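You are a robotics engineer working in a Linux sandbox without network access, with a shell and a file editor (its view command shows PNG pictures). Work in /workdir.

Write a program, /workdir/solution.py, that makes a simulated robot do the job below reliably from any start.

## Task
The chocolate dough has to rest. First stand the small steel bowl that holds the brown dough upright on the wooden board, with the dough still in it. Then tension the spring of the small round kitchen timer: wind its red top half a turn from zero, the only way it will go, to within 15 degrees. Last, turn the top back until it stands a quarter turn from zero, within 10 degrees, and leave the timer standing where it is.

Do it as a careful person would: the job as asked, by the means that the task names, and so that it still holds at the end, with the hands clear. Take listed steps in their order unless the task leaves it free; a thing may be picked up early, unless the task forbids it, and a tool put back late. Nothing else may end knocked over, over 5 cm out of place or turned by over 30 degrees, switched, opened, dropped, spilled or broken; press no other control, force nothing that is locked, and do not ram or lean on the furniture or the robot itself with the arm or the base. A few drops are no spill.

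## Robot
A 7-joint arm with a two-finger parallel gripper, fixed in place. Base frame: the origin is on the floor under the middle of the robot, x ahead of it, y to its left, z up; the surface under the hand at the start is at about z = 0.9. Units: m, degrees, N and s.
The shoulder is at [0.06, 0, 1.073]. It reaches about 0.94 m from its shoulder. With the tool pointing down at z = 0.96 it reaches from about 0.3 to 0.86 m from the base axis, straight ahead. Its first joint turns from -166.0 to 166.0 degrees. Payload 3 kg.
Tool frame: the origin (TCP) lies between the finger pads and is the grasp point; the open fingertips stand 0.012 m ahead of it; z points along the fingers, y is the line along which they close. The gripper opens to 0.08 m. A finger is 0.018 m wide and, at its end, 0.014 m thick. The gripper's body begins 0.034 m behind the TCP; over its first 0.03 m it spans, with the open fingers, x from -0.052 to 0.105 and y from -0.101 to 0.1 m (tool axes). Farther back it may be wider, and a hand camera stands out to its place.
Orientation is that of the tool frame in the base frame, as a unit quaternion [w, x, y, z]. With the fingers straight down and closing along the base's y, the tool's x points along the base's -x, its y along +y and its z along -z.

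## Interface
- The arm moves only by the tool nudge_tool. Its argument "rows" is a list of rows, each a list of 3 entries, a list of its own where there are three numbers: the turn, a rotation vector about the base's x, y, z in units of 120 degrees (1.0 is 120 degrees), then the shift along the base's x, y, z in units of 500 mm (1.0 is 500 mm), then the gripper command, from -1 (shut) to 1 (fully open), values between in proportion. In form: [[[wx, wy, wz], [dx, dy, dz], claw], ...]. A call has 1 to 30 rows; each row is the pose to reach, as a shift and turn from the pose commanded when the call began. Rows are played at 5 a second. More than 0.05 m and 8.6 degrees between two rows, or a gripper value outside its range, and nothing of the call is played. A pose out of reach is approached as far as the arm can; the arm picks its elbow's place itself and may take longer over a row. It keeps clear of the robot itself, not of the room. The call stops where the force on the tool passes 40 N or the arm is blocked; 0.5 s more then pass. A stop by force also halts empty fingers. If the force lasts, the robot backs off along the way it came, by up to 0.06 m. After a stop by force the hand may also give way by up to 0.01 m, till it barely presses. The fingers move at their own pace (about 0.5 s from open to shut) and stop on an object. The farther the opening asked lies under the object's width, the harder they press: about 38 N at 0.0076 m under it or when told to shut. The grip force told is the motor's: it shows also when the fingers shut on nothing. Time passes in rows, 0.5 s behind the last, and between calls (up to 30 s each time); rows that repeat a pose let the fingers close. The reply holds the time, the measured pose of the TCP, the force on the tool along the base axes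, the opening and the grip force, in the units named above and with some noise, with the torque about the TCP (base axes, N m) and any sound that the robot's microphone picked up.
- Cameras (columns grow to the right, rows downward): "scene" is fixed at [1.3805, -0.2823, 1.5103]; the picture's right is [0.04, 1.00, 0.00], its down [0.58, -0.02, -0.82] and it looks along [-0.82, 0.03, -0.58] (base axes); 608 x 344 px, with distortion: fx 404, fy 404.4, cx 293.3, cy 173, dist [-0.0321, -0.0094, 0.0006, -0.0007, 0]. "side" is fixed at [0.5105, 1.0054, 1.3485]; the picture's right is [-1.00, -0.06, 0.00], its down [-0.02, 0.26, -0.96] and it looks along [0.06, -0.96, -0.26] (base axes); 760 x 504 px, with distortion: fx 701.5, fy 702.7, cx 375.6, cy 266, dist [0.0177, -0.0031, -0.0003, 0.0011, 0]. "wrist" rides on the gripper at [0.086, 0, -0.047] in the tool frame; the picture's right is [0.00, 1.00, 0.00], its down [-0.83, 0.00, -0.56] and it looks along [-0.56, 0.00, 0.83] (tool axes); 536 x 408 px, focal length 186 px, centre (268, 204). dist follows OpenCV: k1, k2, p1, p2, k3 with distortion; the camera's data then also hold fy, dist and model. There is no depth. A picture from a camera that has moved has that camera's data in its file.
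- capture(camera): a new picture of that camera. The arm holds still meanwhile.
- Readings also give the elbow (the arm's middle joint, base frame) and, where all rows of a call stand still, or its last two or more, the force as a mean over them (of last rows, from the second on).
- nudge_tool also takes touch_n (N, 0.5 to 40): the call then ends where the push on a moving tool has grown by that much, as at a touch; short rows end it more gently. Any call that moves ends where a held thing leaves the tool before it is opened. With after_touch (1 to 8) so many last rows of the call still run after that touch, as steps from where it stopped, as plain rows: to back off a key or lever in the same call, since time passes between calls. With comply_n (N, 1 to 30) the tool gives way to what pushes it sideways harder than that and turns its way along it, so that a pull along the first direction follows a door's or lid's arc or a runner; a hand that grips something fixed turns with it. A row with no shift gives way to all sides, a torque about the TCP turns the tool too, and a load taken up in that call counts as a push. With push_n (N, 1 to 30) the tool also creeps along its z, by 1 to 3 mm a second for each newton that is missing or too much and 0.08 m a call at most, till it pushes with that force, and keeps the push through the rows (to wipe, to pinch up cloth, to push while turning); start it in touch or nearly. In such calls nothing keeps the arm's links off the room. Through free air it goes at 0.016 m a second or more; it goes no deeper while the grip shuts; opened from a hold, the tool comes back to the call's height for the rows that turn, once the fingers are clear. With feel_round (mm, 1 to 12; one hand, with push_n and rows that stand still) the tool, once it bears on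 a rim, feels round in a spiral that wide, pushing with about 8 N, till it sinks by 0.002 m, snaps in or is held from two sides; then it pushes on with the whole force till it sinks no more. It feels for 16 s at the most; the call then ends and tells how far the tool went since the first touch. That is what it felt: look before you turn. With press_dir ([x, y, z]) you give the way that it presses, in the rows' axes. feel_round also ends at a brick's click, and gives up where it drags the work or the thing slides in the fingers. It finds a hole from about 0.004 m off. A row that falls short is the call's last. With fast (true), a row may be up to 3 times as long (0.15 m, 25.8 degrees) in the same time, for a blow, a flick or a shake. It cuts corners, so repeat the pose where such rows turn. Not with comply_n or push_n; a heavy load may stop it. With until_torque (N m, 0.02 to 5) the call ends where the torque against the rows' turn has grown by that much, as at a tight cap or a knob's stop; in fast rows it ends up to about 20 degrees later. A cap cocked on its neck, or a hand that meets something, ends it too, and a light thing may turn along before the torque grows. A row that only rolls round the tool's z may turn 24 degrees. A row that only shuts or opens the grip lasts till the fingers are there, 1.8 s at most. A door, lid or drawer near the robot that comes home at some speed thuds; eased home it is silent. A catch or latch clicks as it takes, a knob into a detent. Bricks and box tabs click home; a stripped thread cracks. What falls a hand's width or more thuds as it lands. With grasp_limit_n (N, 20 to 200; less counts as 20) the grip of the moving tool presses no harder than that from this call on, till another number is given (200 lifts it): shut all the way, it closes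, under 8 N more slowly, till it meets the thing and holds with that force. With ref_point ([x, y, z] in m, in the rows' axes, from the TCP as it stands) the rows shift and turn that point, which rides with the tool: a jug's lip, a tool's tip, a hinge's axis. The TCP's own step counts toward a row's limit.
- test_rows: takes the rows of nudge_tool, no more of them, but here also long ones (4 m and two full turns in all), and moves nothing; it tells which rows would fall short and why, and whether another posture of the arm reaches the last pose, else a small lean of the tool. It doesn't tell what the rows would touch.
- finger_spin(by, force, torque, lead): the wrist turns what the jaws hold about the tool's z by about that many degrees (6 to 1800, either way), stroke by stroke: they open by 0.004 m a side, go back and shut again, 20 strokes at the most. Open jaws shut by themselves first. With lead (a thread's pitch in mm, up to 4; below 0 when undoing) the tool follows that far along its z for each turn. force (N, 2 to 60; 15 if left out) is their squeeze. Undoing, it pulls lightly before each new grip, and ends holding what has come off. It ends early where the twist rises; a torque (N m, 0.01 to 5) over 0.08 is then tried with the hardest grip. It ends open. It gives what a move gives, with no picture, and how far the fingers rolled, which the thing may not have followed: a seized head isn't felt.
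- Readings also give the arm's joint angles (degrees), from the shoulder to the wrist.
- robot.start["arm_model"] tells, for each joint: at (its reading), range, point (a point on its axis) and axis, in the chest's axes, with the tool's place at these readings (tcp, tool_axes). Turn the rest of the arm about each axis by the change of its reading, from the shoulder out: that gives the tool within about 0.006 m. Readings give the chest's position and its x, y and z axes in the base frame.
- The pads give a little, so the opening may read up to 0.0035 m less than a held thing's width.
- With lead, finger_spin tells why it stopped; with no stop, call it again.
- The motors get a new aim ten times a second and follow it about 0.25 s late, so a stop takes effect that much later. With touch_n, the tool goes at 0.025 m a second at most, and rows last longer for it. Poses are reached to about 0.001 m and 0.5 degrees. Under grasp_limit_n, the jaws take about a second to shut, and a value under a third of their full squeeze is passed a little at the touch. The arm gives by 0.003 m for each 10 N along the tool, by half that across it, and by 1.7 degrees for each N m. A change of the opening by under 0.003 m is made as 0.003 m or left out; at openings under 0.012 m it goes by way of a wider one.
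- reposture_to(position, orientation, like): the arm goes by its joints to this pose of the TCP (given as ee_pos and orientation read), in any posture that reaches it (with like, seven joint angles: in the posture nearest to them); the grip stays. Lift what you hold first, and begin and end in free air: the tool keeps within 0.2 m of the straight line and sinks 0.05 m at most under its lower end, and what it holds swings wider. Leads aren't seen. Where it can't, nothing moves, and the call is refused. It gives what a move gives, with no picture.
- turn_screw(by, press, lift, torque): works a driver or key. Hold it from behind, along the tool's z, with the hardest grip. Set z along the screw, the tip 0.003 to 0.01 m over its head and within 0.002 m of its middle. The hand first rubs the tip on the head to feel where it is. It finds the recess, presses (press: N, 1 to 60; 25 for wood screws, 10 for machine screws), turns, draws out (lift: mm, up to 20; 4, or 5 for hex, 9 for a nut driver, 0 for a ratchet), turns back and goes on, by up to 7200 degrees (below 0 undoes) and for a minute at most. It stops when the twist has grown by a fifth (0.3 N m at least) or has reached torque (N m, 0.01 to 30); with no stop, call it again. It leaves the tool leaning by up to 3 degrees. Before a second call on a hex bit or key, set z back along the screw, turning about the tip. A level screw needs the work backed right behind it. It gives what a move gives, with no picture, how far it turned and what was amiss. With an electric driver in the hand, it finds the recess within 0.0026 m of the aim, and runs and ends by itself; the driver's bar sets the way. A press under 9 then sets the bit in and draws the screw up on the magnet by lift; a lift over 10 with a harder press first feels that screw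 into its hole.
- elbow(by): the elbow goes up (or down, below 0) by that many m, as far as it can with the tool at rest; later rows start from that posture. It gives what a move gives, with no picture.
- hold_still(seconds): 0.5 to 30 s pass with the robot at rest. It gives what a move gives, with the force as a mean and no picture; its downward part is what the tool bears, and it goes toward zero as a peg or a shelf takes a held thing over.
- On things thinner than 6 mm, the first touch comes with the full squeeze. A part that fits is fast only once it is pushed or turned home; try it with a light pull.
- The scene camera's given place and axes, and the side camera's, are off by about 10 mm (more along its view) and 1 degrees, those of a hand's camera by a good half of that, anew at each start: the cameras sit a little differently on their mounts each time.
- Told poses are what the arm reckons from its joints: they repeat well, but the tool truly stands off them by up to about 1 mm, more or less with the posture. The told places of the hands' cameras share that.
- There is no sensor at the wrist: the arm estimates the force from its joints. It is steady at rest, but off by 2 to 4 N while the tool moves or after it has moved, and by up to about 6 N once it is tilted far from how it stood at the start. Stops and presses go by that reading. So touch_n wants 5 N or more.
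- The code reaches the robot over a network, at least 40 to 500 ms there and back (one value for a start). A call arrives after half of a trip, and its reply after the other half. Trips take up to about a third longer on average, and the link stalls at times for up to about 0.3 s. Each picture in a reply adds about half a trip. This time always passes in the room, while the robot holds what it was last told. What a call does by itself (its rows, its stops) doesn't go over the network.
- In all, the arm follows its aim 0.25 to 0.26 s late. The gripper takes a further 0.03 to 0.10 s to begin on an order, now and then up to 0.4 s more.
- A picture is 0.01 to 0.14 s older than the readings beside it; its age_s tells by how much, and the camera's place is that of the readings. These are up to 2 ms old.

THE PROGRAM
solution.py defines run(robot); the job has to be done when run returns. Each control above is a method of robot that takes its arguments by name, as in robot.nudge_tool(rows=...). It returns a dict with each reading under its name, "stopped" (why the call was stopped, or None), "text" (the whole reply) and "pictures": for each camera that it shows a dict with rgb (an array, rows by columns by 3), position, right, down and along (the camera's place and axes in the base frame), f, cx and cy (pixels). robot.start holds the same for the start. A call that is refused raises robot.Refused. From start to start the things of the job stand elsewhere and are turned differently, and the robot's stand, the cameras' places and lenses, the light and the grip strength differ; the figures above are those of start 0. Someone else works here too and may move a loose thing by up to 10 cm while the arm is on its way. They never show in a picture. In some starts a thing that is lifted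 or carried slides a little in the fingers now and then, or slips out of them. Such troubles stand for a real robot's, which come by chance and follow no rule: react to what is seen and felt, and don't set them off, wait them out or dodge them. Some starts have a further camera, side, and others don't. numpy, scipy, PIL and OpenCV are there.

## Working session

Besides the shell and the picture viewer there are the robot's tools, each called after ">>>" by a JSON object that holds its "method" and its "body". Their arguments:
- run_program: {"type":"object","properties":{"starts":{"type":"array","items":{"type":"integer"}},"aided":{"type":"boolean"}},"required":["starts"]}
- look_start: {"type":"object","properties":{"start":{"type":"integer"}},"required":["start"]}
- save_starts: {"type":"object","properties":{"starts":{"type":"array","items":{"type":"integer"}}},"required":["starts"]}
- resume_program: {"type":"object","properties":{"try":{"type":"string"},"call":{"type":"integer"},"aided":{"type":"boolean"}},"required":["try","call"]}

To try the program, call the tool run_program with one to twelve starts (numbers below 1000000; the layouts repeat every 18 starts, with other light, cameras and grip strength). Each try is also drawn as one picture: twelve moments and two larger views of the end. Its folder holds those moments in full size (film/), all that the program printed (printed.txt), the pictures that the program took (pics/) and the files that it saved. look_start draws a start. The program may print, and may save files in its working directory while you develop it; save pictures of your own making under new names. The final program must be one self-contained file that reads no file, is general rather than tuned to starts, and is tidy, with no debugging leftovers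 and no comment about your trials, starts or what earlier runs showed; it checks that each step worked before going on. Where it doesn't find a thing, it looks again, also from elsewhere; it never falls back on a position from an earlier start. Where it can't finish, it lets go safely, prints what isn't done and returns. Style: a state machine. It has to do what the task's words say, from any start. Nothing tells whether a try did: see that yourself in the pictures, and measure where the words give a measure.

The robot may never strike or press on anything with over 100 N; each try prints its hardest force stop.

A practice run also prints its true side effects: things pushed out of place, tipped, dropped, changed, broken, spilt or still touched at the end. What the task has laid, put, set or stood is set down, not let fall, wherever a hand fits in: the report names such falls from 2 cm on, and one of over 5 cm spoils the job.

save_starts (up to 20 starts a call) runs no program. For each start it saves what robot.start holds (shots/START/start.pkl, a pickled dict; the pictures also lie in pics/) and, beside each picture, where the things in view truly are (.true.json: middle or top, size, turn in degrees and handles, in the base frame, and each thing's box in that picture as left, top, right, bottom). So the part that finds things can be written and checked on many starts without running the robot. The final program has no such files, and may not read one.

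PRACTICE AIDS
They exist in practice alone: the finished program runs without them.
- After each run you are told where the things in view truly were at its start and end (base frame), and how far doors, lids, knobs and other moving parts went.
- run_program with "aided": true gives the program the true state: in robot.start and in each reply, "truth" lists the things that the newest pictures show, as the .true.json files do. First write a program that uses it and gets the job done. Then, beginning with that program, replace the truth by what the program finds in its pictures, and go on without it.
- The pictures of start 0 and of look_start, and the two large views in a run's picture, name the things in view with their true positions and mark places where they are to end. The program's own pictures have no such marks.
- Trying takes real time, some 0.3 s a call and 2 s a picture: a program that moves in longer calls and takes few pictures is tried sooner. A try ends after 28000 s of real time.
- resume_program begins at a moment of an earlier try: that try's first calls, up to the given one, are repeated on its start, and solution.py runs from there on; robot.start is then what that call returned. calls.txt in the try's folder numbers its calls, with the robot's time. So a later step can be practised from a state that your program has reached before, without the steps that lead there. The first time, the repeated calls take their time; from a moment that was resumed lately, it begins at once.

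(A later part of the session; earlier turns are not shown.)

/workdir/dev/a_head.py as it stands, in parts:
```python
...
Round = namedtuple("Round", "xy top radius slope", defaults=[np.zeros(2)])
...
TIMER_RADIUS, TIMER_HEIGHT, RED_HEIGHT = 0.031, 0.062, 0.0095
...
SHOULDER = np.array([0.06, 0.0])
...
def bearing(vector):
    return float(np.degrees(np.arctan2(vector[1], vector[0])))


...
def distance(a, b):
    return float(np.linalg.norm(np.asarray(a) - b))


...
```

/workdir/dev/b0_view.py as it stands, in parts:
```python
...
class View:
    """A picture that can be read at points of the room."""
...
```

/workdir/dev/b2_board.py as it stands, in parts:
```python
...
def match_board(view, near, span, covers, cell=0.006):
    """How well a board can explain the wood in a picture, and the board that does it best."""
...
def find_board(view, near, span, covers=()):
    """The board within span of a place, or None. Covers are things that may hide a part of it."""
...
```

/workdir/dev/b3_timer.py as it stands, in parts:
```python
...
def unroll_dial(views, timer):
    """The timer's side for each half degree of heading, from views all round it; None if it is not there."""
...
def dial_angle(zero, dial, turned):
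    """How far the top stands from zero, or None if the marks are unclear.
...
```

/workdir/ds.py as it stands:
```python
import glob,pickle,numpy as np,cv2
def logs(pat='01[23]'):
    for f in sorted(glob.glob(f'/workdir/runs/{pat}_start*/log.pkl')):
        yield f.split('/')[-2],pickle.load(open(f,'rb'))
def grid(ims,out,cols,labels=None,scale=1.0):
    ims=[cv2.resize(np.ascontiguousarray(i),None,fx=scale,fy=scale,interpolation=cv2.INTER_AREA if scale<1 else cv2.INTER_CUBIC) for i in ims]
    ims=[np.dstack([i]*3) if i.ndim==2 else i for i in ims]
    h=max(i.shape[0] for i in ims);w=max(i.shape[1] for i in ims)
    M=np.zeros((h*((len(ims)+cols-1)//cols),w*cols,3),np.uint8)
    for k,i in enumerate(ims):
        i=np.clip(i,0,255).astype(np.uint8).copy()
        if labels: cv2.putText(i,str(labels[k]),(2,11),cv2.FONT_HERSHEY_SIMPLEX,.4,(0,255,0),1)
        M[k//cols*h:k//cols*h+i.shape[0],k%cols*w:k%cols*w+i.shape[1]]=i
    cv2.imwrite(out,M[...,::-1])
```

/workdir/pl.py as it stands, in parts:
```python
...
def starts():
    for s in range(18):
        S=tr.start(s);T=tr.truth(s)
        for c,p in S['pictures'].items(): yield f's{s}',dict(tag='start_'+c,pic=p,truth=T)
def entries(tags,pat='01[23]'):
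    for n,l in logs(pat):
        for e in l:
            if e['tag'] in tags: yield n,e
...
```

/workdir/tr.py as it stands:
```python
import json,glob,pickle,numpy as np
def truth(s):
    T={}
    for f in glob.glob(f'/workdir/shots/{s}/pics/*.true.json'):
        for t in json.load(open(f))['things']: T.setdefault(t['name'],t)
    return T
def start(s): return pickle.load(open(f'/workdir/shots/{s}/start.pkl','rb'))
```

```bash
cd /workdir && cat dev/b2_board.py dev/b3_timer.py
```

```text
# ---------------------------------------------------------------- the board

def board_axes(board):
    return direction(np.array([board.yaw, board.yaw + 90.0]))


def beyond_board(board, xy):
    """How far points lie outside the board's edges (below 0: inside)."""
    return np.max(np.abs((xy - board.xy) @ board_axes(board).T) - BOARD_SIZE / 2, axis=-1)


def match_board(view, near, span, covers, cell=0.006):
    """How well a board can explain the wood in a picture, and the board that does it best."""
    places = grid(near, span + 0.24, cell)
    rgb, seen = view.colours(at_height(places, BOARD_Z), covers)
    wood, dark = tinted(rgb, WOOD) & seen, (rgb.max(axis=-1) < 0.35) & seen
    away = np.linalg.norm(places - near, axis=-1)
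    matches = []
    for yaw in np.arange(0.0, 180.0, 4.0):
        beyond = beyond_board(Board(np.zeros(2), yaw), grid(0.0, 0.24, cell))
        inside, border = beyond < 0, (beyond > 0.005) & (beyond < 0.03)
        score = (spread(wood, inside - 2.0 * border) - spread(dark, inside)) / inside.sum()
        score = np.where(away < span, score - 0.02 * away / span, -1.0)
        best = np.unravel_index(np.argmax(score), score.shape)
        matches.append((score[best], Board(places[best], yaw)))
    return max(matches, key=lambda match: match[0])


def board_edge(view, board, covers, search):
    """Points of the wood's edge that the picture shows near the edges of this board, one a centimetre."""
    steps = np.arange(-search - 0.006, search + 0.006, 0.0005)[:, None]
    lines = []
    for side in range(4):
        outward, along = direction(board.yaw + 90.0 * np.array([side, side + 1]))
        depth, length = np.roll(BOARD_SIZE, side) / 2
        lines += [board.xy + along * shift + outward * (depth + steps)
                  for shift in np.arange(0.015 - length, length - 0.01, 0.01)]
    lines = at_height(lines, BOARD_Z)
    rgb, seen = view.colours(lines, covers)
    warmth = cv2.GaussianBlur(rgb[..., 0] - rgb[..., 2], (0, 0), sigmaX=2.5, sigmaY=0.01)
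    ends = (tinted(rgb, WOOD) & seen)[:, :-24] & seen[:, 24:] & (warmth[:, 24:] < 0.5 * warmth[:, :-24])
    drop = (warmth[:, 8:-16] - warmth[:, 16:-8]) * ends
    found = np.flatnonzero(drop.max(axis=1) > 0.06)
    return lines[found, drop[found].argmax(axis=1) + 12]


def find_board(view, near, span, covers=()):
    """The board within span of a place, or None. Covers are things that may hide a part of it."""
    score, board = match_board(view, near, span, covers)
    for search in (0.03, 0.01):
        edge = board_edge(view, board, covers, search)[:, :2]
        if score < (0.08 if covers else 0.55) or len(edge) < 40:
            return None
        fit = least_squares(lambda fit: beyond_board(Board(fit[:2], fit[2]), edge), np.r_[board.xy, board.yaw],
                            loss="cauchy", f_scale=search / 5, x_scale=(1, 1, 300)).x
        board = Board(fit[:2], fit[2])
    return board


def fit_mount(views, boards):
    """How the hand's camera sits off its told place, and the board, from views of it; None if they disagree."""
    sights = [(board_edge(view, board, (), 0.012) - view.position) @ view.axes.T for view, board in zip(views, boards)]

    def misses(fit):
        cameras = [mounted(view.position, view.axes, fit[:6]) for view in views]
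        return [beyond_board(Board(fit[6:8], fit[8]), on_level(position, rays @ axes, BOARD_Z))
                for rays, (position, axes) in zip(sights, cameras)]

    fit = np.r_[np.zeros(6), boards[-1].xy, boards[-1].yaw]
    for tolerance in (0.01, 0.001):
        fit = least_squares(lambda fit: np.concatenate([*misses(fit), 0.1 * fit[:3], 0.05 * fit[3:6]]), fit,
                            loss="cauchy", f_scale=tolerance, x_scale=np.r_[np.ones(8), 300]).x
    agree = all(np.mean(np.abs(miss) < 0.002) > 0.7 for miss in misses(fit))
    return (fit[:6], Board(fit[6:8], fit[8])) if agree and np.linalg.norm(fit[:3]) < 0.03 else None


# ---------------------------------------------------------------- the timer

def red_tops(view, near, span, top, cell):
    """The middles of the red patches that are wholly in the picture and as wide as the timer."""
    places = grid(near, span + 0.08, cell)
    rgb, seen = view.colours(at_height(places, top - RED_HEIGHT))
    count, labels, sizes, _ = cv2.connectedComponentsWithStats(np.uint8(tinted(rgb, RED) & seen))
    for label in range(1, count):
        if sizes[label, cv2.CC_STAT_AREA] * cell ** 2 < TIMER_RADIUS ** 2:
            continue
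        patch = labels == label
        away = bearing(places[patch].mean(axis=0) - view.position[:2])
        axes = direction(np.array([away, away + 90.0]))
        low, high = np.percentile(places[patch] @ axes.T, (0.2, 99.8), axis=0)
        length, width = (high - low) / (2 * TIMER_RADIUS)
        middle = np.array([low[0] + TIMER_RADIUS, (low[1] + high[1]) / 2]) @ axes
        whole = seen[cv2.dilate(np.uint8(patch), np.ones((3, 3))) > 0].all()
        if whole and 0.8 < width < 1.25 and 0.7 < length < 2.5 and distance(middle, near) < span:
            yield middle


def find_timer(view, near, span, top=COUNTER_Z + TIMER_HEIGHT):
    """The timer within span of a place, or None."""
    for span, cell in ((span, 0.003), (0.015, 0.0004)):
        near = min(red_tops(view, near, span, top, cell), key=lambda xy: distance(xy, near), default=None)
        if near is None:
            return None
    return Round(near, top, TIMER_RADIUS)


def unroll_dial(views, timer):
    """The timer's side for each half degree of heading, from views all round it; None if it is not there."""
    heights = timer.top - RED_HEIGHT - np.arange(2, 54) * 0.0005
    numerals, ticks, base = slice(0, 15), slice(17, 28), slice(40, 52)
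    fan = np.arange(-88, 89)
    weight = np.cos(np.radians(fan * 0.9))
    strips, weights, middles = np.zeros((3, 720)), np.full(720, 0.05), []
    for view in views:
        centred = find_timer(view, timer.xy, 0.015, timer.top)
        if centred is None:
            return None
        middles.append(centred.xy)
        columns = (round(2 * bearing(view.position[:2] - centred.xy)) + fan) % 720
        wall = centred.xy + TIMER_RADIUS * direction(columns / 2)
        rgb, _ = view.colours(np.array([at_height(wall, z) for z in heights]))
        white = cv2.GaussianBlur(rgb[..., 1], (0, 0), 1.0)
        ink = 1 - white / (cv2.morphologyEx(white, cv2.MORPH_CLOSE, np.ones((1, 35))) + 0.01)
        red = (rgb[..., 0] - rgb[..., 1:].max(axis=-1)) / (rgb[..., 0] + 0.1)
        strips[:, columns] += weight * [ink[numerals].mean(axis=0), ink[ticks].mean(axis=0), red[base].mean(axis=0)]
        weights[columns] += weight
    strips = gaussian_filter1d(strips / weights, 4, mode="wrap")
    marks = strips[:2] - gaussian_filter1d(strips[:2], 24, mode="wrap")
    narrow = strips[2] - np.maximum(np.roll(strips[2], 14), np.roll(strips[2], -14))
    return Dial(np.mean(middles, axis=0), *marks, np.argmax(narrow) / 2 if narrow.max() > 0.1 else None)


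def dial_angle(zero, dial, turned):
    """How far the top stands from zero, or None if the marks are unclear.

    The marks look much alike half a turn on; turned, the hand's own count, tells the halves apart.
    """
    fit = sum(np.fft.irfft(np.fft.rfft(then) * np.conj(np.fft.rfft(now)))
              / (np.linalg.norm(then) * np.linalg.norm(now) + 1e-9)
              for then, now in ((zero.numerals, dial.numerals), (zero.ticks, dial.ticks)))
    shifts = turned + wrap(np.arange(720) / 2 - turned)
    best = np.argmax(fit + 0.5 * (np.abs(shifts - turned) < 90))
    if fit[best] < 0.9:
        return None
    return shifts[best] + (0.0 if None in (zero.pointer, dial.pointer) else wrap(dial.pointer - zero.pointer))
```

```bash
cd /workdir && cat dev/c_arm.py; cat pl.py
```

```text
# ---------------------------------------------------------------- poses and clearance

FLIP = Rotation.from_euler("x", 180, degrees=True)


def orientation(pose):
    return FLIP * Rotation.from_euler("ZXY", [-pose[3], pose[4], pose[5]], degrees=True)


def hand_pose(xy, z, roll=0.0, lean=0.0):
    """The pose over xy with the wrist rolled clockwise from 'camera towards the robot'."""
    return np.array([xy[0], xy[1], z, bearing(xy - SHOULDER) + 180.0 - roll, 0.0, lean])


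def roll_for(xy, yaw):
    """The roll within the wrist's range that comes nearest to this yaw of the hand over xy."""
    middle = np.mean(ROLLS)
    return float(np.clip(middle + wrap(bearing(xy - SHOULDER) + 180.0 - yaw - middle), *ROLLS))


def changed(pose, z=None, dz=0.0, turn=0.0):
    """The pose at another height, or turned clockwise as seen from above."""
    pose = np.array(pose)
    pose[2] = pose[2] + dz if z is None else z
    pose[3] -= turn
    return pose


def withdrawn(pose, by):
    """The pose drawn back along the fingers."""
    return pose - np.r_[orientation(pose).apply([0, 0, by]), 0, 0, 0]


def steps_between(start, goal, step, turn):
    change = goal - start
    count = int(max(np.linalg.norm(change[:3]) / step, np.linalg.norm(change[3:]) / turn)) + 1
    return list(np.linspace(start, goal, count + 1)[1:])


def within_reach(xy, farthest=REACH[1]):
    return SHOULDER + direction(bearing(xy - SHOULDER)) * np.clip(distance(xy, SHOULDER), REACH[0], farthest)


def box_points(*spans):
    axes = [np.linspace(low, high, int((high - low) / 0.012) + 2) for low, high in spans]
    return np.stack(np.meshgrid(*axes), axis=-1).reshape(-1, 3)


HAND_POINTS = np.vstack([
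    box_points((-0.034, 0.034), (-0.102, 0.102), (-0.064, -0.034)),  # body
    box_points((-0.052, 0.105), (-0.028, 0.028), (-0.064, -0.034)),  # camera and back block
    box_points((-0.011, 0.011), (-0.064, 0.064), (-0.034, FINGERTIP)),  # open fingers
])


def hand_clearance(pose, obstacles):
    """The least distance between the hand and the obstacles, taken as upright cylinders."""
    points = orientation(pose).apply(HAND_POINTS) + pose[:3]
    gaps = [1.0]
    for thing in obstacles:
        beside = np.linalg.norm(points[:, :2] - thing.xy, axis=1) - thing.radius
        above = points[:, 2] - thing.top
        gaps.append(np.hypot(np.maximum(beside, 0), np.maximum(above, 0)).min())
    return float(min(gaps))


def bowl_clearance(xy, obstacles):
    return min([distance(xy, thing.xy) - thing.radius - BOWL_RADIUS for thing in obstacles] + [1.0])


def wall_pose(xy, rim_z, facing, depth=WALL_DEPTH, sag=0.0):
    """The pose that holds the wall of a level bowl at xy; facing is the heading from the hand to its middle."""
    return np.r_[xy - WALL_RADIUS * direction(facing), rim_z - depth, facing + 270.0, WALL_SLOPE + sag, 0.0]


def grasp_pose(bowl, facing):
    """The pose that takes the wall of a bowl as it stands, level or not."""
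    ahead, aside = direction(np.array([facing, facing - 90.0])) @ bowl.slope
    pose = wall_pose(bowl.xy + WALL_DEPTH * bowl.slope, bowl.top - WALL_RADIUS * ahead, facing)
    return pose + np.r_[0, 0, 0, 0, np.degrees([ahead, aside])]


def choose_facing(xy, rim_z, obstacles):
    """The side from which to hold a bowl at xy: in reach, clear, and as near the robot's side as can be."""
    def cost(swing):
        pose = wall_pose(xy, rim_z, ahead + swing)
        out_of_reach = distance(pose[:2], within_reach(pose[:2]))
        crowded = max(0.0, 0.02 - hand_clearance(pose, obstacles))
        return abs(swing) + 4000 * out_of_reach + 8000 * crowded

    ahead = bearing(xy - SHOULDER)
    return ahead + min(np.arange(-80.0, 81.0, 10.0), key=cost)


def choose_spot(board, obstacles):
    """The place for the bowl: the board's middle, or the nearest place on it that leaves room."""
    slack = BOARD_SIZE / 2 - BOWL_FOOT - 0.02
    spots = [board.xy + (slack * (a, b)) @ board_axes(board)
             for a in np.linspace(-1, 1, 13) for b in np.linspace(-1, 1, 9)]
    return min(spots, key=lambda xy: distance(xy, board.xy) + 5 * max(0.0, 0.04 - bowl_clearance(xy, obstacles)))


def carry_path(start, goal, facings, obstacles):
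    """Stations (x, y, rim height, facing) of the bowl: low and round the obstacles, or else over them."""
    parts = np.linspace(0, 1, 41)
    aside = direction(bearing(goal - start) + 90.0)

    def path(bulge, rim_z):
        places = start + np.outer(parts, goal - start) + np.outer(bulge * np.sin(np.pi * parts), aside)
        return np.c_[at_height(places, rim_z), np.interp(parts, (0, 1), facings)]

    wanted = max(-0.01, min(0.035, *(bowl_clearance(xy, obstacles) - 0.003 for xy in (start, goal))))
    for bulge in sorted(np.arange(-6, 7) * 0.025, key=abs):
        stations = path(bulge, CARRY_RIM_Z)
        if all(bowl_clearance(station[:2], obstacles) >= wanted
               and hand_clearance(wall_pose(station[:2], *station[2:]), obstacles) >= 0.012 for station in stations):
            return stations
    return path(0.0, max(thing.top for thing in obstacles) + BOWL_HEIGHT + 0.025)


def choose_swing(timer, obstacles):
    """The lean, and the first and last roll, between which the hand can turn freely on the timer."""
    rolls = np.arange(ROLLS[0] + 15, ROLLS[1] - 9, 2.5)
    for margin, least in ((0.014, 45.0), (0.009, 30.0), (0.005, 15.0)):
        for lean in (0.0, -10.0, -15.0, -20.0):
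            free = [hand_clearance(hand_pose(timer.xy, timer.top - DIAL_DEPTH, roll, lean), obstacles) >= margin
                    for roll in rolls]
            edges = np.flatnonzero(np.diff(np.r_[0, free, 0])).reshape(-1, 2)
            spans = [(rolls[first], rolls[behind - 1]) for first, behind in edges]
            first, last = max(spans, key=lambda span: span[1] - span[0], default=(0.0, 0.0))
            if last - first >= least:
                return lean, first, last
    return None


# ---------------------------------------------------------------- the arm

class Arm:
    """Plays poses as rows and keeps the commanded pose (aim) and the measured one (pose)."""

    def __init__(self, robot):
        self.robot = robot
        self.claw = OPEN
        self.aim = hand_pose(np.array(robot.start["ee_pos"][:2]), 0.0, roll=robot.start["joint angles"][6])
        self.note(robot.start)
        self.aim = self.pose

    def note(self, reply):
        w, x, y, z = reply["orientation"]
        back, tip, lean = (FLIP.inv() * Rotation.from_quat([x, y, z, w])).as_euler("ZXY", degrees=True)
        self.pose = np.r_[reply["ee_pos"], self.aim[3] + wrap(-back - self.aim[3]), tip, lean]
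        self.force = np.array(reply["contact_force"])
        self.opening = reply["opening"]
        self.time = reply["t"]

    def rows(self, poses):
        undo = orientation(self.aim).inv()
        return [[((orientation(pose) * undo).as_rotvec(degrees=True) / 120).tolist(),
                 ((pose[:3] - self.aim[:3]) / 0.5).tolist(), self.claw] for pose in poses]

    def play(self, poses, pressing=False, **options):
        """Goes through the poses; tells whether the hand got to the last one."""
        for first in range(0, len(poses), ROWS_A_CALL):
            batch = poses[first:first + ROWS_A_CALL]
            reply = self.robot.nudge_tool(rows=self.rows(batch), **options)
            self.aim = np.array(batch[-1])
            self.note(reply)
            miss = self.pose - self.aim
            short = np.linalg.norm(miss[:3]) > (0.02 if pressing else 0.008) or np.abs(miss[3:]).max() > 4
            if reply["stopped"] or short:
                self.aim = self.pose
                return False
        return True

    def line(self, goal, step=0.03, turn=ROW_TURN, **options):
        """Goes straight to a pose, by at most step and turn a row."""
        return self.play(steps_between(self.aim, goal, step, turn), **options)

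    def travel(self, goal):
        """Goes to a pose above everything on the counter, in an arc round the robot."""
        if self.aim[2] < TRAVEL_Z - 0.005 and not self.line(changed(self.aim, z=TRAVEL_Z)):
            return False
        ends = [np.r_[bearing(pose[:2] - SHOULDER), distance(pose[:2], SHOULDER), pose[2:]] for pose in (self.aim, goal)]
        change = ends[1] - ends[0]
        arc = np.radians(change[0]) * max(ends[0][1], ends[1][1])
        count = int(max(np.linalg.norm([arc, *change[1:3]]) / 0.04, np.linalg.norm(change[3:]) / ROW_TURN)) + 1
        return self.play([np.r_[SHOULDER + direction(p[0]) * p[1], p[2:]] for p in np.linspace(*ends, count + 1)[1:]])

    def unhook(self):
        """If the arm lies behind the mast of its stand, takes the hand round the mast and over the shoulder."""
        xy, z = self.aim[:2], self.aim[2]
        heading = bearing(xy - SHOULDER)
        if heading < 90.0 or not self.line(hand_pose(xy, z)):
            return
        in_front = hand_pose(SHOULDER + 0.5 * direction(70.0), z + 0.1)
        if "body" in self.robot.test_rows(rows=self.rows([in_front]))["text"]:
            self.travel(hand_pose(SHOULDER + max(0.48, distance(xy, SHOULDER)) * direction(heading + 8.0), z))
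            for station in ROUND_THE_MAST:
                self.line(np.r_[station, 0.0, 0.0], step=0.04)

    def grip(self, claw):
        self.claw = claw
        return self.play([self.aim] * 4)

    def rest(self):
        """Holds still and gives the mean upward force on the tool."""
        self.note(self.robot.hold_still(seconds=0.5))
        return self.force[2]

    def settle(self):
        """Takes the measured pose as the aim, in free air, so that stops leave no offset between the two."""
        self.rest()
        self.aim = self.pose
import glob
src=''.join(open(f).read() for f in ['/workdir/dev/a_head.py']+sorted(glob.glob('/workdir/dev/b*.py'))+['/workdir/dev/c_arm.py'])
exec(src)
from ds import logs,grid as mgrid
import tr,time,pickle
def starts():
    for s in range(18):
        S=tr.start(s);T=tr.truth(s)
        for c,p in S['pictures'].items(): yield f's{s}',dict(tag='start_'+c,pic=p,truth=T)
def entries(tags,pat='01[23]'):
    for n,l in logs(pat):
        for e in l:
            if e['tag'] in tags: yield n,e
B='small steel bowl';W='wooden pastry board';M='medium steel bowl'
def txy(e,n): return np.array(e['truth'][n]['centre'][:2])
```

```bash
cd /workdir && cat dev/e6.py
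```

```text
import pickle
def run(robot):
    a=Arm(robot); T={t['name']:t for t in robot.start['truth']}; log=[]
    def cap(tag,cam='wrist'):
        r=robot.capture(camera=cam)
        for t in r['truth']: T[t['name']]=t
        log.append(dict(tag=tag,pic=r['pictures'][cam],truth=dict(T),pose=a.pose,reply=a.reply))
    def chk(ok,tag):
        if not ok: print('STOP',tag,a.reply['stopped'],a.pose.round(3),a.reply['joint angles'])
    for cam,p in robot.start['pictures'].items(): log.append(dict(tag='start_'+cam,pic=p,truth=dict(T),pose=a.pose))
    xy=lambda n:np.array(T[n]['centre'][:2])
    obs=lambda:[Round(xy('medium steel bowl'),1.004,BATTER_RADIUS),Round(xy('dial'),.962,TIMER_RADIUS)]
    B='small steel bowl'; W='wooden pastry board'
    chk(a.travel(hand_pose(within_reach(xy(W)),1.3)),'ov'); cap('over_board')
    u=direction(bearing(xy(B)-SHOULDER))
    chk(a.travel(hand_pose(within_reach(xy(B)-.15*u),1.22)),'ob'); cap('over_bowl')
    for _ in range(3):
        c=xy(B); top=T[B]['foot_top_z'][1]; f=choose_facing(c,top,obs()); g=wall_pose(c,top,f); a.claw=HALF_OPEN
        chk(a.travel(withdrawn(g,.08)),'pre'); cap('pre')
        if distance(c,xy(B))<.004: break
        print('bowl moved',c,xy(B))
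    chk(a.line(g,step=.012,touch_n=10),'down'); cap('at'); f0=a.rest()
    a.grip(SHUT); cap('shut'); t0=T[B]['tilt']
    chk(a.line(wall_pose(c,CARRY_RIM_Z,f),step=.005),'lift')
    for _ in range(2):
        sag=max(0,np.degrees((a.opening-.003)/.018)); chk(a.line(wall_pose(c,CARRY_RIM_Z,f,sag),turn=3),'level')
    f1=a.rest(); cap('lifted')
    print('tilt',t0,T[B]['tilt'],'op',a.opening,'w',round(f1-f0,1),a.reply['finger_force'],T[B]['centre'][2])
    spot=choose_spot(Board(xy(W),T[W]['yaw']+90),obs()); f2=choose_facing(spot,1.005,obs())
    chk(a.play(carry_path(c,spot,(f,f2),sag,obs())),'carry'); f1=a.rest(); cap('carried'); cap('carried_scene','scene')
    print('tilt',T[B]['tilt'],'op',a.opening,'w',round(f1-f0,1),'swing',round(f2-bearing(spot-SHOULDER)),(xy(B)-spot).round(3),T[B]['centre'][2])
    ok=a.line(wall_pose(spot,BOARD_Z+BOWL_HEIGHT-.01,f2),step=.002,turn=1,touch_n=10); f1=a.rest(); cap('down')
    print('down',ok,a.pose[2],round(f1-f0,1),T[B]['tilt'])
    a.grip(HALF_OPEN); chk(a.line(withdrawn(a.aim,.08),step=.015),'up'); cap('placed')
    a.claw=OPEN
    chk(a.travel(hand_pose(within_reach(spot),1.25,roll=-45)),'chk'); cap('placed2')
    for _ in range(3):
        t=xy('dial'); r=roll_for(t,bearing(xy('medium steel bowl')-t)+90); r=ROLLS[0]+min((r-ROLLS[0])%180,100)
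        chk(a.travel(hand_pose(t,1.12,r+180)),'t1'); cap('timer1')
        chk(a.travel(hand_pose(t,1.12,r)),'t2'); cap('timer2')
        if distance(t,xy('dial'))<.004: break
        print('timer moved',t,xy('dial'))
    def around(tag):
        t=xy('dial'); a.line(changed(a.aim,z=1.03)); a.grip(SHUT)
        chk(a.line(hand_pose(t,1.03,ROLLS[0])),'low'); chk(a.line(hand_pose(t,.985,ROLLS[0]),step=.015),'low')
        for r in np.linspace(*ROLLS,5):
            chk(a.line(hand_pose(t,.985,r)),'low'); cap(tag)
    around('low0')
    t=xy('dial'); timer=Round(t,.962,TIMER_RADIUS)
    ob=[obs()[0],Round(xy(B),1.005,BOWL_RADIUS)]
    lean,r0,r1=choose_swing(timer,ob); print('swing',lean,r0,r1)
    for total in (180,-90):
        n=int(np.ceil(abs(total)/(r1-r0))); by=total/n; mid=(r0+r1)/2
        p=hand_pose(xy('dial'),.955,mid-by/2,lean=lean)
        a.line(changed(a.aim,z=1.04)); chk(a.line(changed(p,z=1.04)),'above'); a.grip(OPEN); cap('above')
        chk(a.line(p,step=.01,touch_n=10),'onto')
        for k in range(n):
            chk(a.line(p),'back'); cap('stroke'); f0=a.rest(); a.grip(SHUT); op=a.opening
            chk(a.line(changed(p,dz=-PRESS_DEPTH),step=.004,pressing=True),'press'); f1=a.rest(); y0=a.pose[3]; z0=a.pose[2]
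            chk(a.line(changed(p,dz=-PRESS_DEPTH,turn=by),turn=6,pressing=True),'turn'); f2=a.rest(); y1=a.pose[3]; z1=a.pose[2]
            chk(a.line(changed(p,turn=by),step=.004),'unpress'); a.grip(OPEN); cap('stroked')
        print(' F',round(f1-f0,1),round(f2-f0,1),'dz',round(z1-z0,4),T['dial']['now'],T['kitchen timer']['yaw'])
        around(f'low{total}')
    a.travel(changed(a.aim,z=1.2))
    pickle.dump(log,open('log.pkl','wb'))
```

View /workdir/start0/pics/000_scene.png

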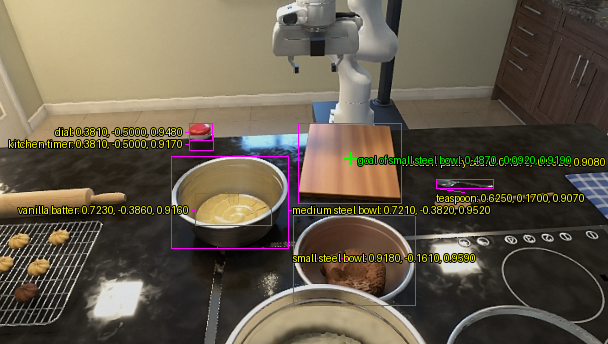

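```bash
cd /workdir && cat ds.py tr.py; ls runs | tail -30; python3 - <<'E'
from pl import *
from collections import Counter
print(Counter(e['tag'] for n,l in logs('01[23]') for e in l))
import tr
for s in range(18):
    T=tr.truth(s); S=tr.start(s)
    f=lambda n: '(%.2f,%.2f r%.2f h%.0f)'%(*T[n]['centre'][:2], distance(T[n]['centre'][:2],SHOULDER), bearing(np.array(T[n]['centre'][:2])-SHOULDER)) if n in T else None
    print(s,'B',f(B),'W',f(W),'T',f('dial'),'M',f(M),list(S['pictures']))
print(list(T))
E
```

```text
import glob,pickle,numpy as np,cv2
def logs(pat='01[23]'):
    for f in sorted(glob.glob(f'/workdir/runs/{pat}_start*/log.pkl')):
        yield f.split('/')[-2],pickle.load(open(f,'rb'))
def grid(ims,out,cols,labels=None,scale=1.0):
    ims=[cv2.resize(np.ascontiguousarray(i),None,fx=scale,fy=scale,interpolation=cv2.INTER_AREA if scale<1 else cv2.INTER_CUBIC) for i in ims]
    ims=[np.dstack([i]*3) if i.ndim==2 else i for i in ims]
    h=max(i.shape[0] for i in ims);w=max(i.shape[1] for i in ims)
    M=np.zeros((h*((len(ims)+cols-1)//cols),w*cols,3),np.uint8)
    for k,i in enumerate(ims):
        i=np.clip(i,0,255).astype(np.uint8).copy()
        if labels: cv2.putText(i,str(labels[k]),(2,11),cv2.FONT_HERSHEY_SIMPLEX,.4,(0,255,0),1)
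        M[k//cols*h:k//cols*h+i.shape[0],k%cols*w:k%cols*w+i.shape[1]]=i
    cv2.imwrite(out,M[...,::-1])
import json,glob,pickle,numpy as np
def truth(s):
    T={}
    for f in glob.glob(f'/workdir/shots/{s}/pics/*.true.json'):
        for t in json.load(open(f))['things']: T.setdefault(t['name'],t)
    return T
def start(s): return pickle.load(open(f'/workdir/shots/{s}/start.pkl','rb'))
012_start37
012_start39
012_start40
012_start41
012_start42
012_start43
012_start44
013_start45
013_start46
013_start47
013_start48
013_start49
013_start50
013_start51
013_start52
013_start53
014_start46
014_start52
015_start46
015_start52
016_start46
016_start52
017_start46
017_start52
018_start46
018_start52
019_start10
019_start17
019_start46
019_start52
Counter({'low0': 80, 'low180': 80, 'low-90': 80, 'stroke': 54, 'stroked': 54, 'above': 32, 'start_scene': 16, 'start_wrist': 16, 'start_side': 16, 'over_board': 16, 'over_bowl': 16, 'pre': 16, 'at': 16, 'shut': 16, 'lifted': 16, 'carried': 16, 'carried_scene': 16, 'down': 16, 'placed': 16, 'placed2': 16, 'timer1': 16, 'timer2': 16})
0 B (0.92,-0.16 r0.87 h-11) W (0.49,-0.09 r0.44 h-12) T (0.38,-0.50 r0.59 h-57) M (0.72,-0.38 r0.76 h-30) ['scene', 'wrist', 'side']
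1 B (0.16,0.82 r0.82 h83) W (0.07,0.42 r0.42 h89) T (0.35,0.44 r0.53 h57) M (0.38,0.62 r0.70 h63) ['scene', 'wrist', 'side']
2 B (0.87,-0.06 r0.81 h-4) W (0.47,0.03 r0.41 h4) T (0.48,-0.21 r0.47 h-27) M (0.67,-0.28 r0.67 h-25) ['scene', 'wrist', 'side']
3 B (0.69,0.54 r0.83 h40) W (0.27,0.29 r0.35 h54) T (0.60,0.06 r0.55 h6) M None ['scene', 'wrist', 'side']
4 B (0.11,0.82 r0.82 h86) W (0.07,0.48 r0.48 h89) T (0.45,0.43 r0.58 h48) M (0.33,0.62 r0.68 h66) ['scene', 'wrist', 'side']
5 B (0.69,0.54 r0.83 h40) W (0.38,0.34 r0.47 h47) T (0.53,0.05 r0.48 h6) M (0.71,0.24 r0.69 h20) ['scene', 'wrist', 'side']
6 B (0.69,0.54 r0.83 h40) W (0.22,0.35 r0.38 h66) T (0.60,0.05 r0.55 h5) M None ['scene', 'wrist', 'side']
7 B (0.66,0.57 r0.83 h44) W (0.17,0.39 r0.40 h74) T (0.44,0.06 r0.39 h10) M (0.67,0.28 r0.67 h24) ['scene', 'wrist', 'side']
8 B (0.11,0.87 r0.87 h87) W (0.02,0.47 r0.47 h95) T (0.48,0.35 r0.55 h40) M (0.33,0.67 r0.72 h68) ['scene', 'wrist', 'side']
9 B (0.66,0.57 r0.83 h44) W (0.31,0.35 r0.43 h55) T (0.45,0.08 r0.40 h12) M None ['scene', 'wrist', 'side']
10 B (0.06,0.87 r0.87 h90) W (-0.01,0.49 r0.50 h98) T (0.24,0.49 r0.52 h70) M None ['scene', 'wrist', 'side']
11 B (0.66,0.57 r0.83 h44) W (0.31,0.35 r0.43 h55) T (0.53,0.02 r0.47 h3) M None ['scene', 'wrist', 'side']
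12 B (0.11,0.87 r0.87 h87) W (0.02,0.41 r0.42 h95) T (0.52,0.58 r0.74 h52) M (0.33,0.67 r0.72 h68) ['scene', 'wrist', 'side']
13 B (0.92,-0.16 r0.87 h-11) W (0.46,-0.07 r0.41 h-11) T (0.40,-0.59 r0.68 h-60) M None ['scene', 'wrist', 'side']
14 B (0.06,0.87 r0.87 h90) W (0.02,0.47 r0.47 h95) T (0.45,0.50 r0.63 h52) M (0.28,0.67 r0.71 h72) ['scene', 'wrist', 'side']
15 B (0.16,0.87 r0.87 h83) W (0.07,0.47 r0.47 h89) T (0.33,0.46 r0.54 h59) M None ['scene', 'wrist', 'side']
16 B (0.11,0.82 r0.82 h86) W (0.02,0.42 r0.42 h96) T (0.37,0.41 r0.51 h52) M (0.33,0.62 r0.68 h66) ['scene', 'wrist', 'side']
17 B (0.11,0.82 r0.82 h86) W (0.02,0.42 r0.42 h96) T (0.26,0.44 r0.48 h66) M None ['scene', 'wrist', 'side']
['small steel bowl', 'wooden pastry board', 'dial', 'teaspoon', 'wooden spoon', 'right ring key', 'hob minus key']
```

```bash
cd /workdir && cat > t12.py <<'E'
from pl import *
import sys
mounts=pickle.load(open('/tmp/mounts.pkl','rb'))
print(type(mounts), list(mounts)[:3])
for n,l in logs('01[23]'):
    m=np.array(mounts[n]) if n in mounts else np.zeros(6)
    out=[]
    dials={}
    for tag in ('low0','low180','low-90'):
        es=[e for e in l if e['tag']==tag]
        views=[View(e['pic'],m) for e in es]
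        T=es[-1]['truth']
        t0=time.time()
        d=unroll_dial(views,Round(np.array(T['dial']['centre'][:2]),.962,TIMER_RADIUS))
        dials[tag]=d
        if d is None: out.append('None'); continue
        if tag!='low0':
            a=dial_angle(dials['low0'],d,180 if tag=='low180' else 90)
            out.append(f"{a} / {T['dial']['now']} p{d.pointer}")
        else: out.append('xy %s p%s'%(((d.xy-T['dial']['centre'][:2])*1000).round(1),d.pointer))
    print(n,out,round(time.time()-t0,2))
E
python3 t12.py
```

```text
<class 'dict'> ['012_start20', '012_start36', '012_start37']
012_start20 ['xy [-0.1  0.3] p19.5', '176.0 / 174.6 p19.0', '80.5 / 79.7 p17.0'] 0.23
012_start36 ['xy [-0.4  0. ] p179.0', '178.0 / 177.3 p179.5', '84.0 / 83.5 p179.0'] 0.25
012_start37 ['xy [-0.4  0.3] p46.0', '175.0 / 174.9 p45.0', '80.0 / 79.2 p43.0'] 0.42
012_start39 ['xy [-0.1 -0.5] p120.5', '175.5 / 174.0 p119.5', '78.5 / 77.5 p116.0'] 0.44
012_start40 ['xy [-0.6 -0.4] p178.0', '176.5 / 174.4 p177.5', '81.0 / 80.7 p176.0'] 0.36
012_start41 ['xy [-0.7  0.4] p56.5', '176.5 / 176.5 p54.5', '81.5 / 81.9 p53.5'] 0.28
012_start42 ['xy [-0.6 -0.5] p12.0', '175.0 / 174.6 p9.5', '81.5 / 80.7 p9.5'] 0.34
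012_start43 ['xy [ 0.9 -0.8] p113.0', '177.0 / 176.3 p112.5', '81.5 / 80.9 p111.0'] 0.36
012_start44 ['xy [1.  0.2] p32.5', '176.5 / 175.7 p31.0', '83.0 / 81.7 p30.0'] 0.36
013_start45 ['xy [ 0.1 -0.2] p282.0', '179.0 / 178.9 p283.5', '85.0 / 84.7 p281.5'] 0.3
013_start47 ['xy [ 0.9 -0.3] p159.5', '179.0 / 178.0 p161.0', '83.5 / 82.0 p159.0'] 0.27
013_start48 ['xy [-0.1  0.4] p264.0', '172.5 / 172.9 p260.0', '78.5 / 78.1 p260.0'] 0.32
013_start49 ['xy [-0.3  0.4] p110.5', '176.5 / 176.1 p109.5', '82.5 / 82.1 p109.5'] 0.34
013_start50 ['xy [ 0.6 -0.2] p109.5', '179.0 / 177.6 p110.5', '85.0 / 84.2 pNone'] 0.42
013_start51 ['xy [-0.8  0.8] p42.0', '175.0 / 174.3 p41.0', '82.0 / 81.2 p41.0'] 0.42
013_start53 ['xy [-0.2  0.6] p19.0', '175.5 / 175.0 p18.0', '78.5 / 77.5 p15.5'] 0.33
```

```bash
cd /workdir && cat > t13.py <<'E'
from pl import *
from collections import defaultdict
R=defaultdict(list)
def test(n,e):
    T=e['truth']
    v=View(e['pic']); t0=time.time()
    sc,b0=match_board(v,SHOULDER,1.0,())
    b=find_board(v,SHOULDER,1.0)
    R[e['tag']].append((n,round(float(sc),2),None if b is None else round(distance(b.xy,T[W]['centre'][:2])*1000),round(time.time()-t0,1)))
from multiprocessing import Pool
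items=list(starts())+list(entries(['over_board','over_bowl']))
def f(i):
    n,e=items[i]; R.clear(); test(n,e); return e['tag'],R[e['tag']][0]
import os; print(os.cpu_count())
out=defaultdict(list)
for i in range(len(items)):
    t,r=f(i); out[t].append(r)
for t in out: print(t,[r[1:] for r in out[t]])
E
python3 t13.py
```

```text
2
start_scene [(0.75, 20, 3.3), (0.94, 33, 3.6), (0.97, 9, 3.2), (0.97, 31, 3.5), (0.81, 15, 4.8), (0.89, 4, 3.2), (0.93, 44, 3.3), (0.93, 13, 3.2), (0.92, 21, 3.3), (0.92, 40, 3.6), (0.97, 14, 3.5), (0.96, 28, 3.9), (0.99, 17, 3.7), (0.97, 11, 3.4), (0.94, 30, 2.9), (0.93, 25, 3.3), (0.95, 42, 3.1), (0.98, 26, 3.9)]
start_wrist [(0.96, 2, 3.5), (0.94, 7, 3.6), (0.9, 9, 3.3), (0.98, 6, 4.0), (0.85, 1, 4.3), (0.4, None, 3.3), (0.69, 12, 3.2), (0.59, 5, 3.4), (0.44, None, 3.6), (0.92, 7, 3.3), (0.94, 8, 3.7), (0.99, 3, 3.7), (0.32, None, 3.3), (0.96, 10, 3.3), (0.67, None, 3.3), (0.66, None, 3.4), (0.7, None, 4.4), (0.87, 31, 4.8)]
start_side [(0.95, 13, 3.5), (0.91, 35, 3.2), (0.9, 20, 3.7), (0.92, 28, 5.2), (0.95, 20, 4.1), (0.95, 41, 3.4), (0.91, 44, 3.2), (0.89, 15, 3.5), (0.96, 44, 3.5), (0.96, 2, 3.3), (0.94, 13, 3.6), (0.95, 23, 3.7), (0.92, 39, 3.1), (0.83, 3, 2.9), (0.95, 16, 2.6), (0.87, 17, 3.7), (0.98, 4, 3.8), (0.92, 31, 3.3)]
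over_board [(0.89, 6, 3.6), (0.94, 2, 3.4), (0.95, 9, 3.3), (0.94, 6, 3.3), (0.75, 6, 3.3), (0.9, 5, 3.6), (0.95, 8, 3.2), (0.94, 9, 3.0), (0.95, 1, 3.1), (0.97, 9, 4.5), (0.78, 15, 2.9), (0.96, 7, 4.5), (0.94, 15, 3.7), (0.95, 7, 3.6), (0.94, 5, 4.1), (0.96, 4, 3.6)]
over_bowl [(0.58, 452, 3.4), (0.53, None, 3.2), (0.56, 446, 3.6), (0.57, None, 3.4), (0.47, None, 3.1), (0.57, 430, 3.9), (0.51, None, 3.4), (0.52, None, 3.1), (0.57, 445, 4.1), (0.58, None, 3.6), (0.49, None, 4.4), (0.57, 476, 3.6), (0.57, 463, 3.7), (0.57, None, 4.1), (0.54, None, 3.9), (0.58, None, 3.4)]
```

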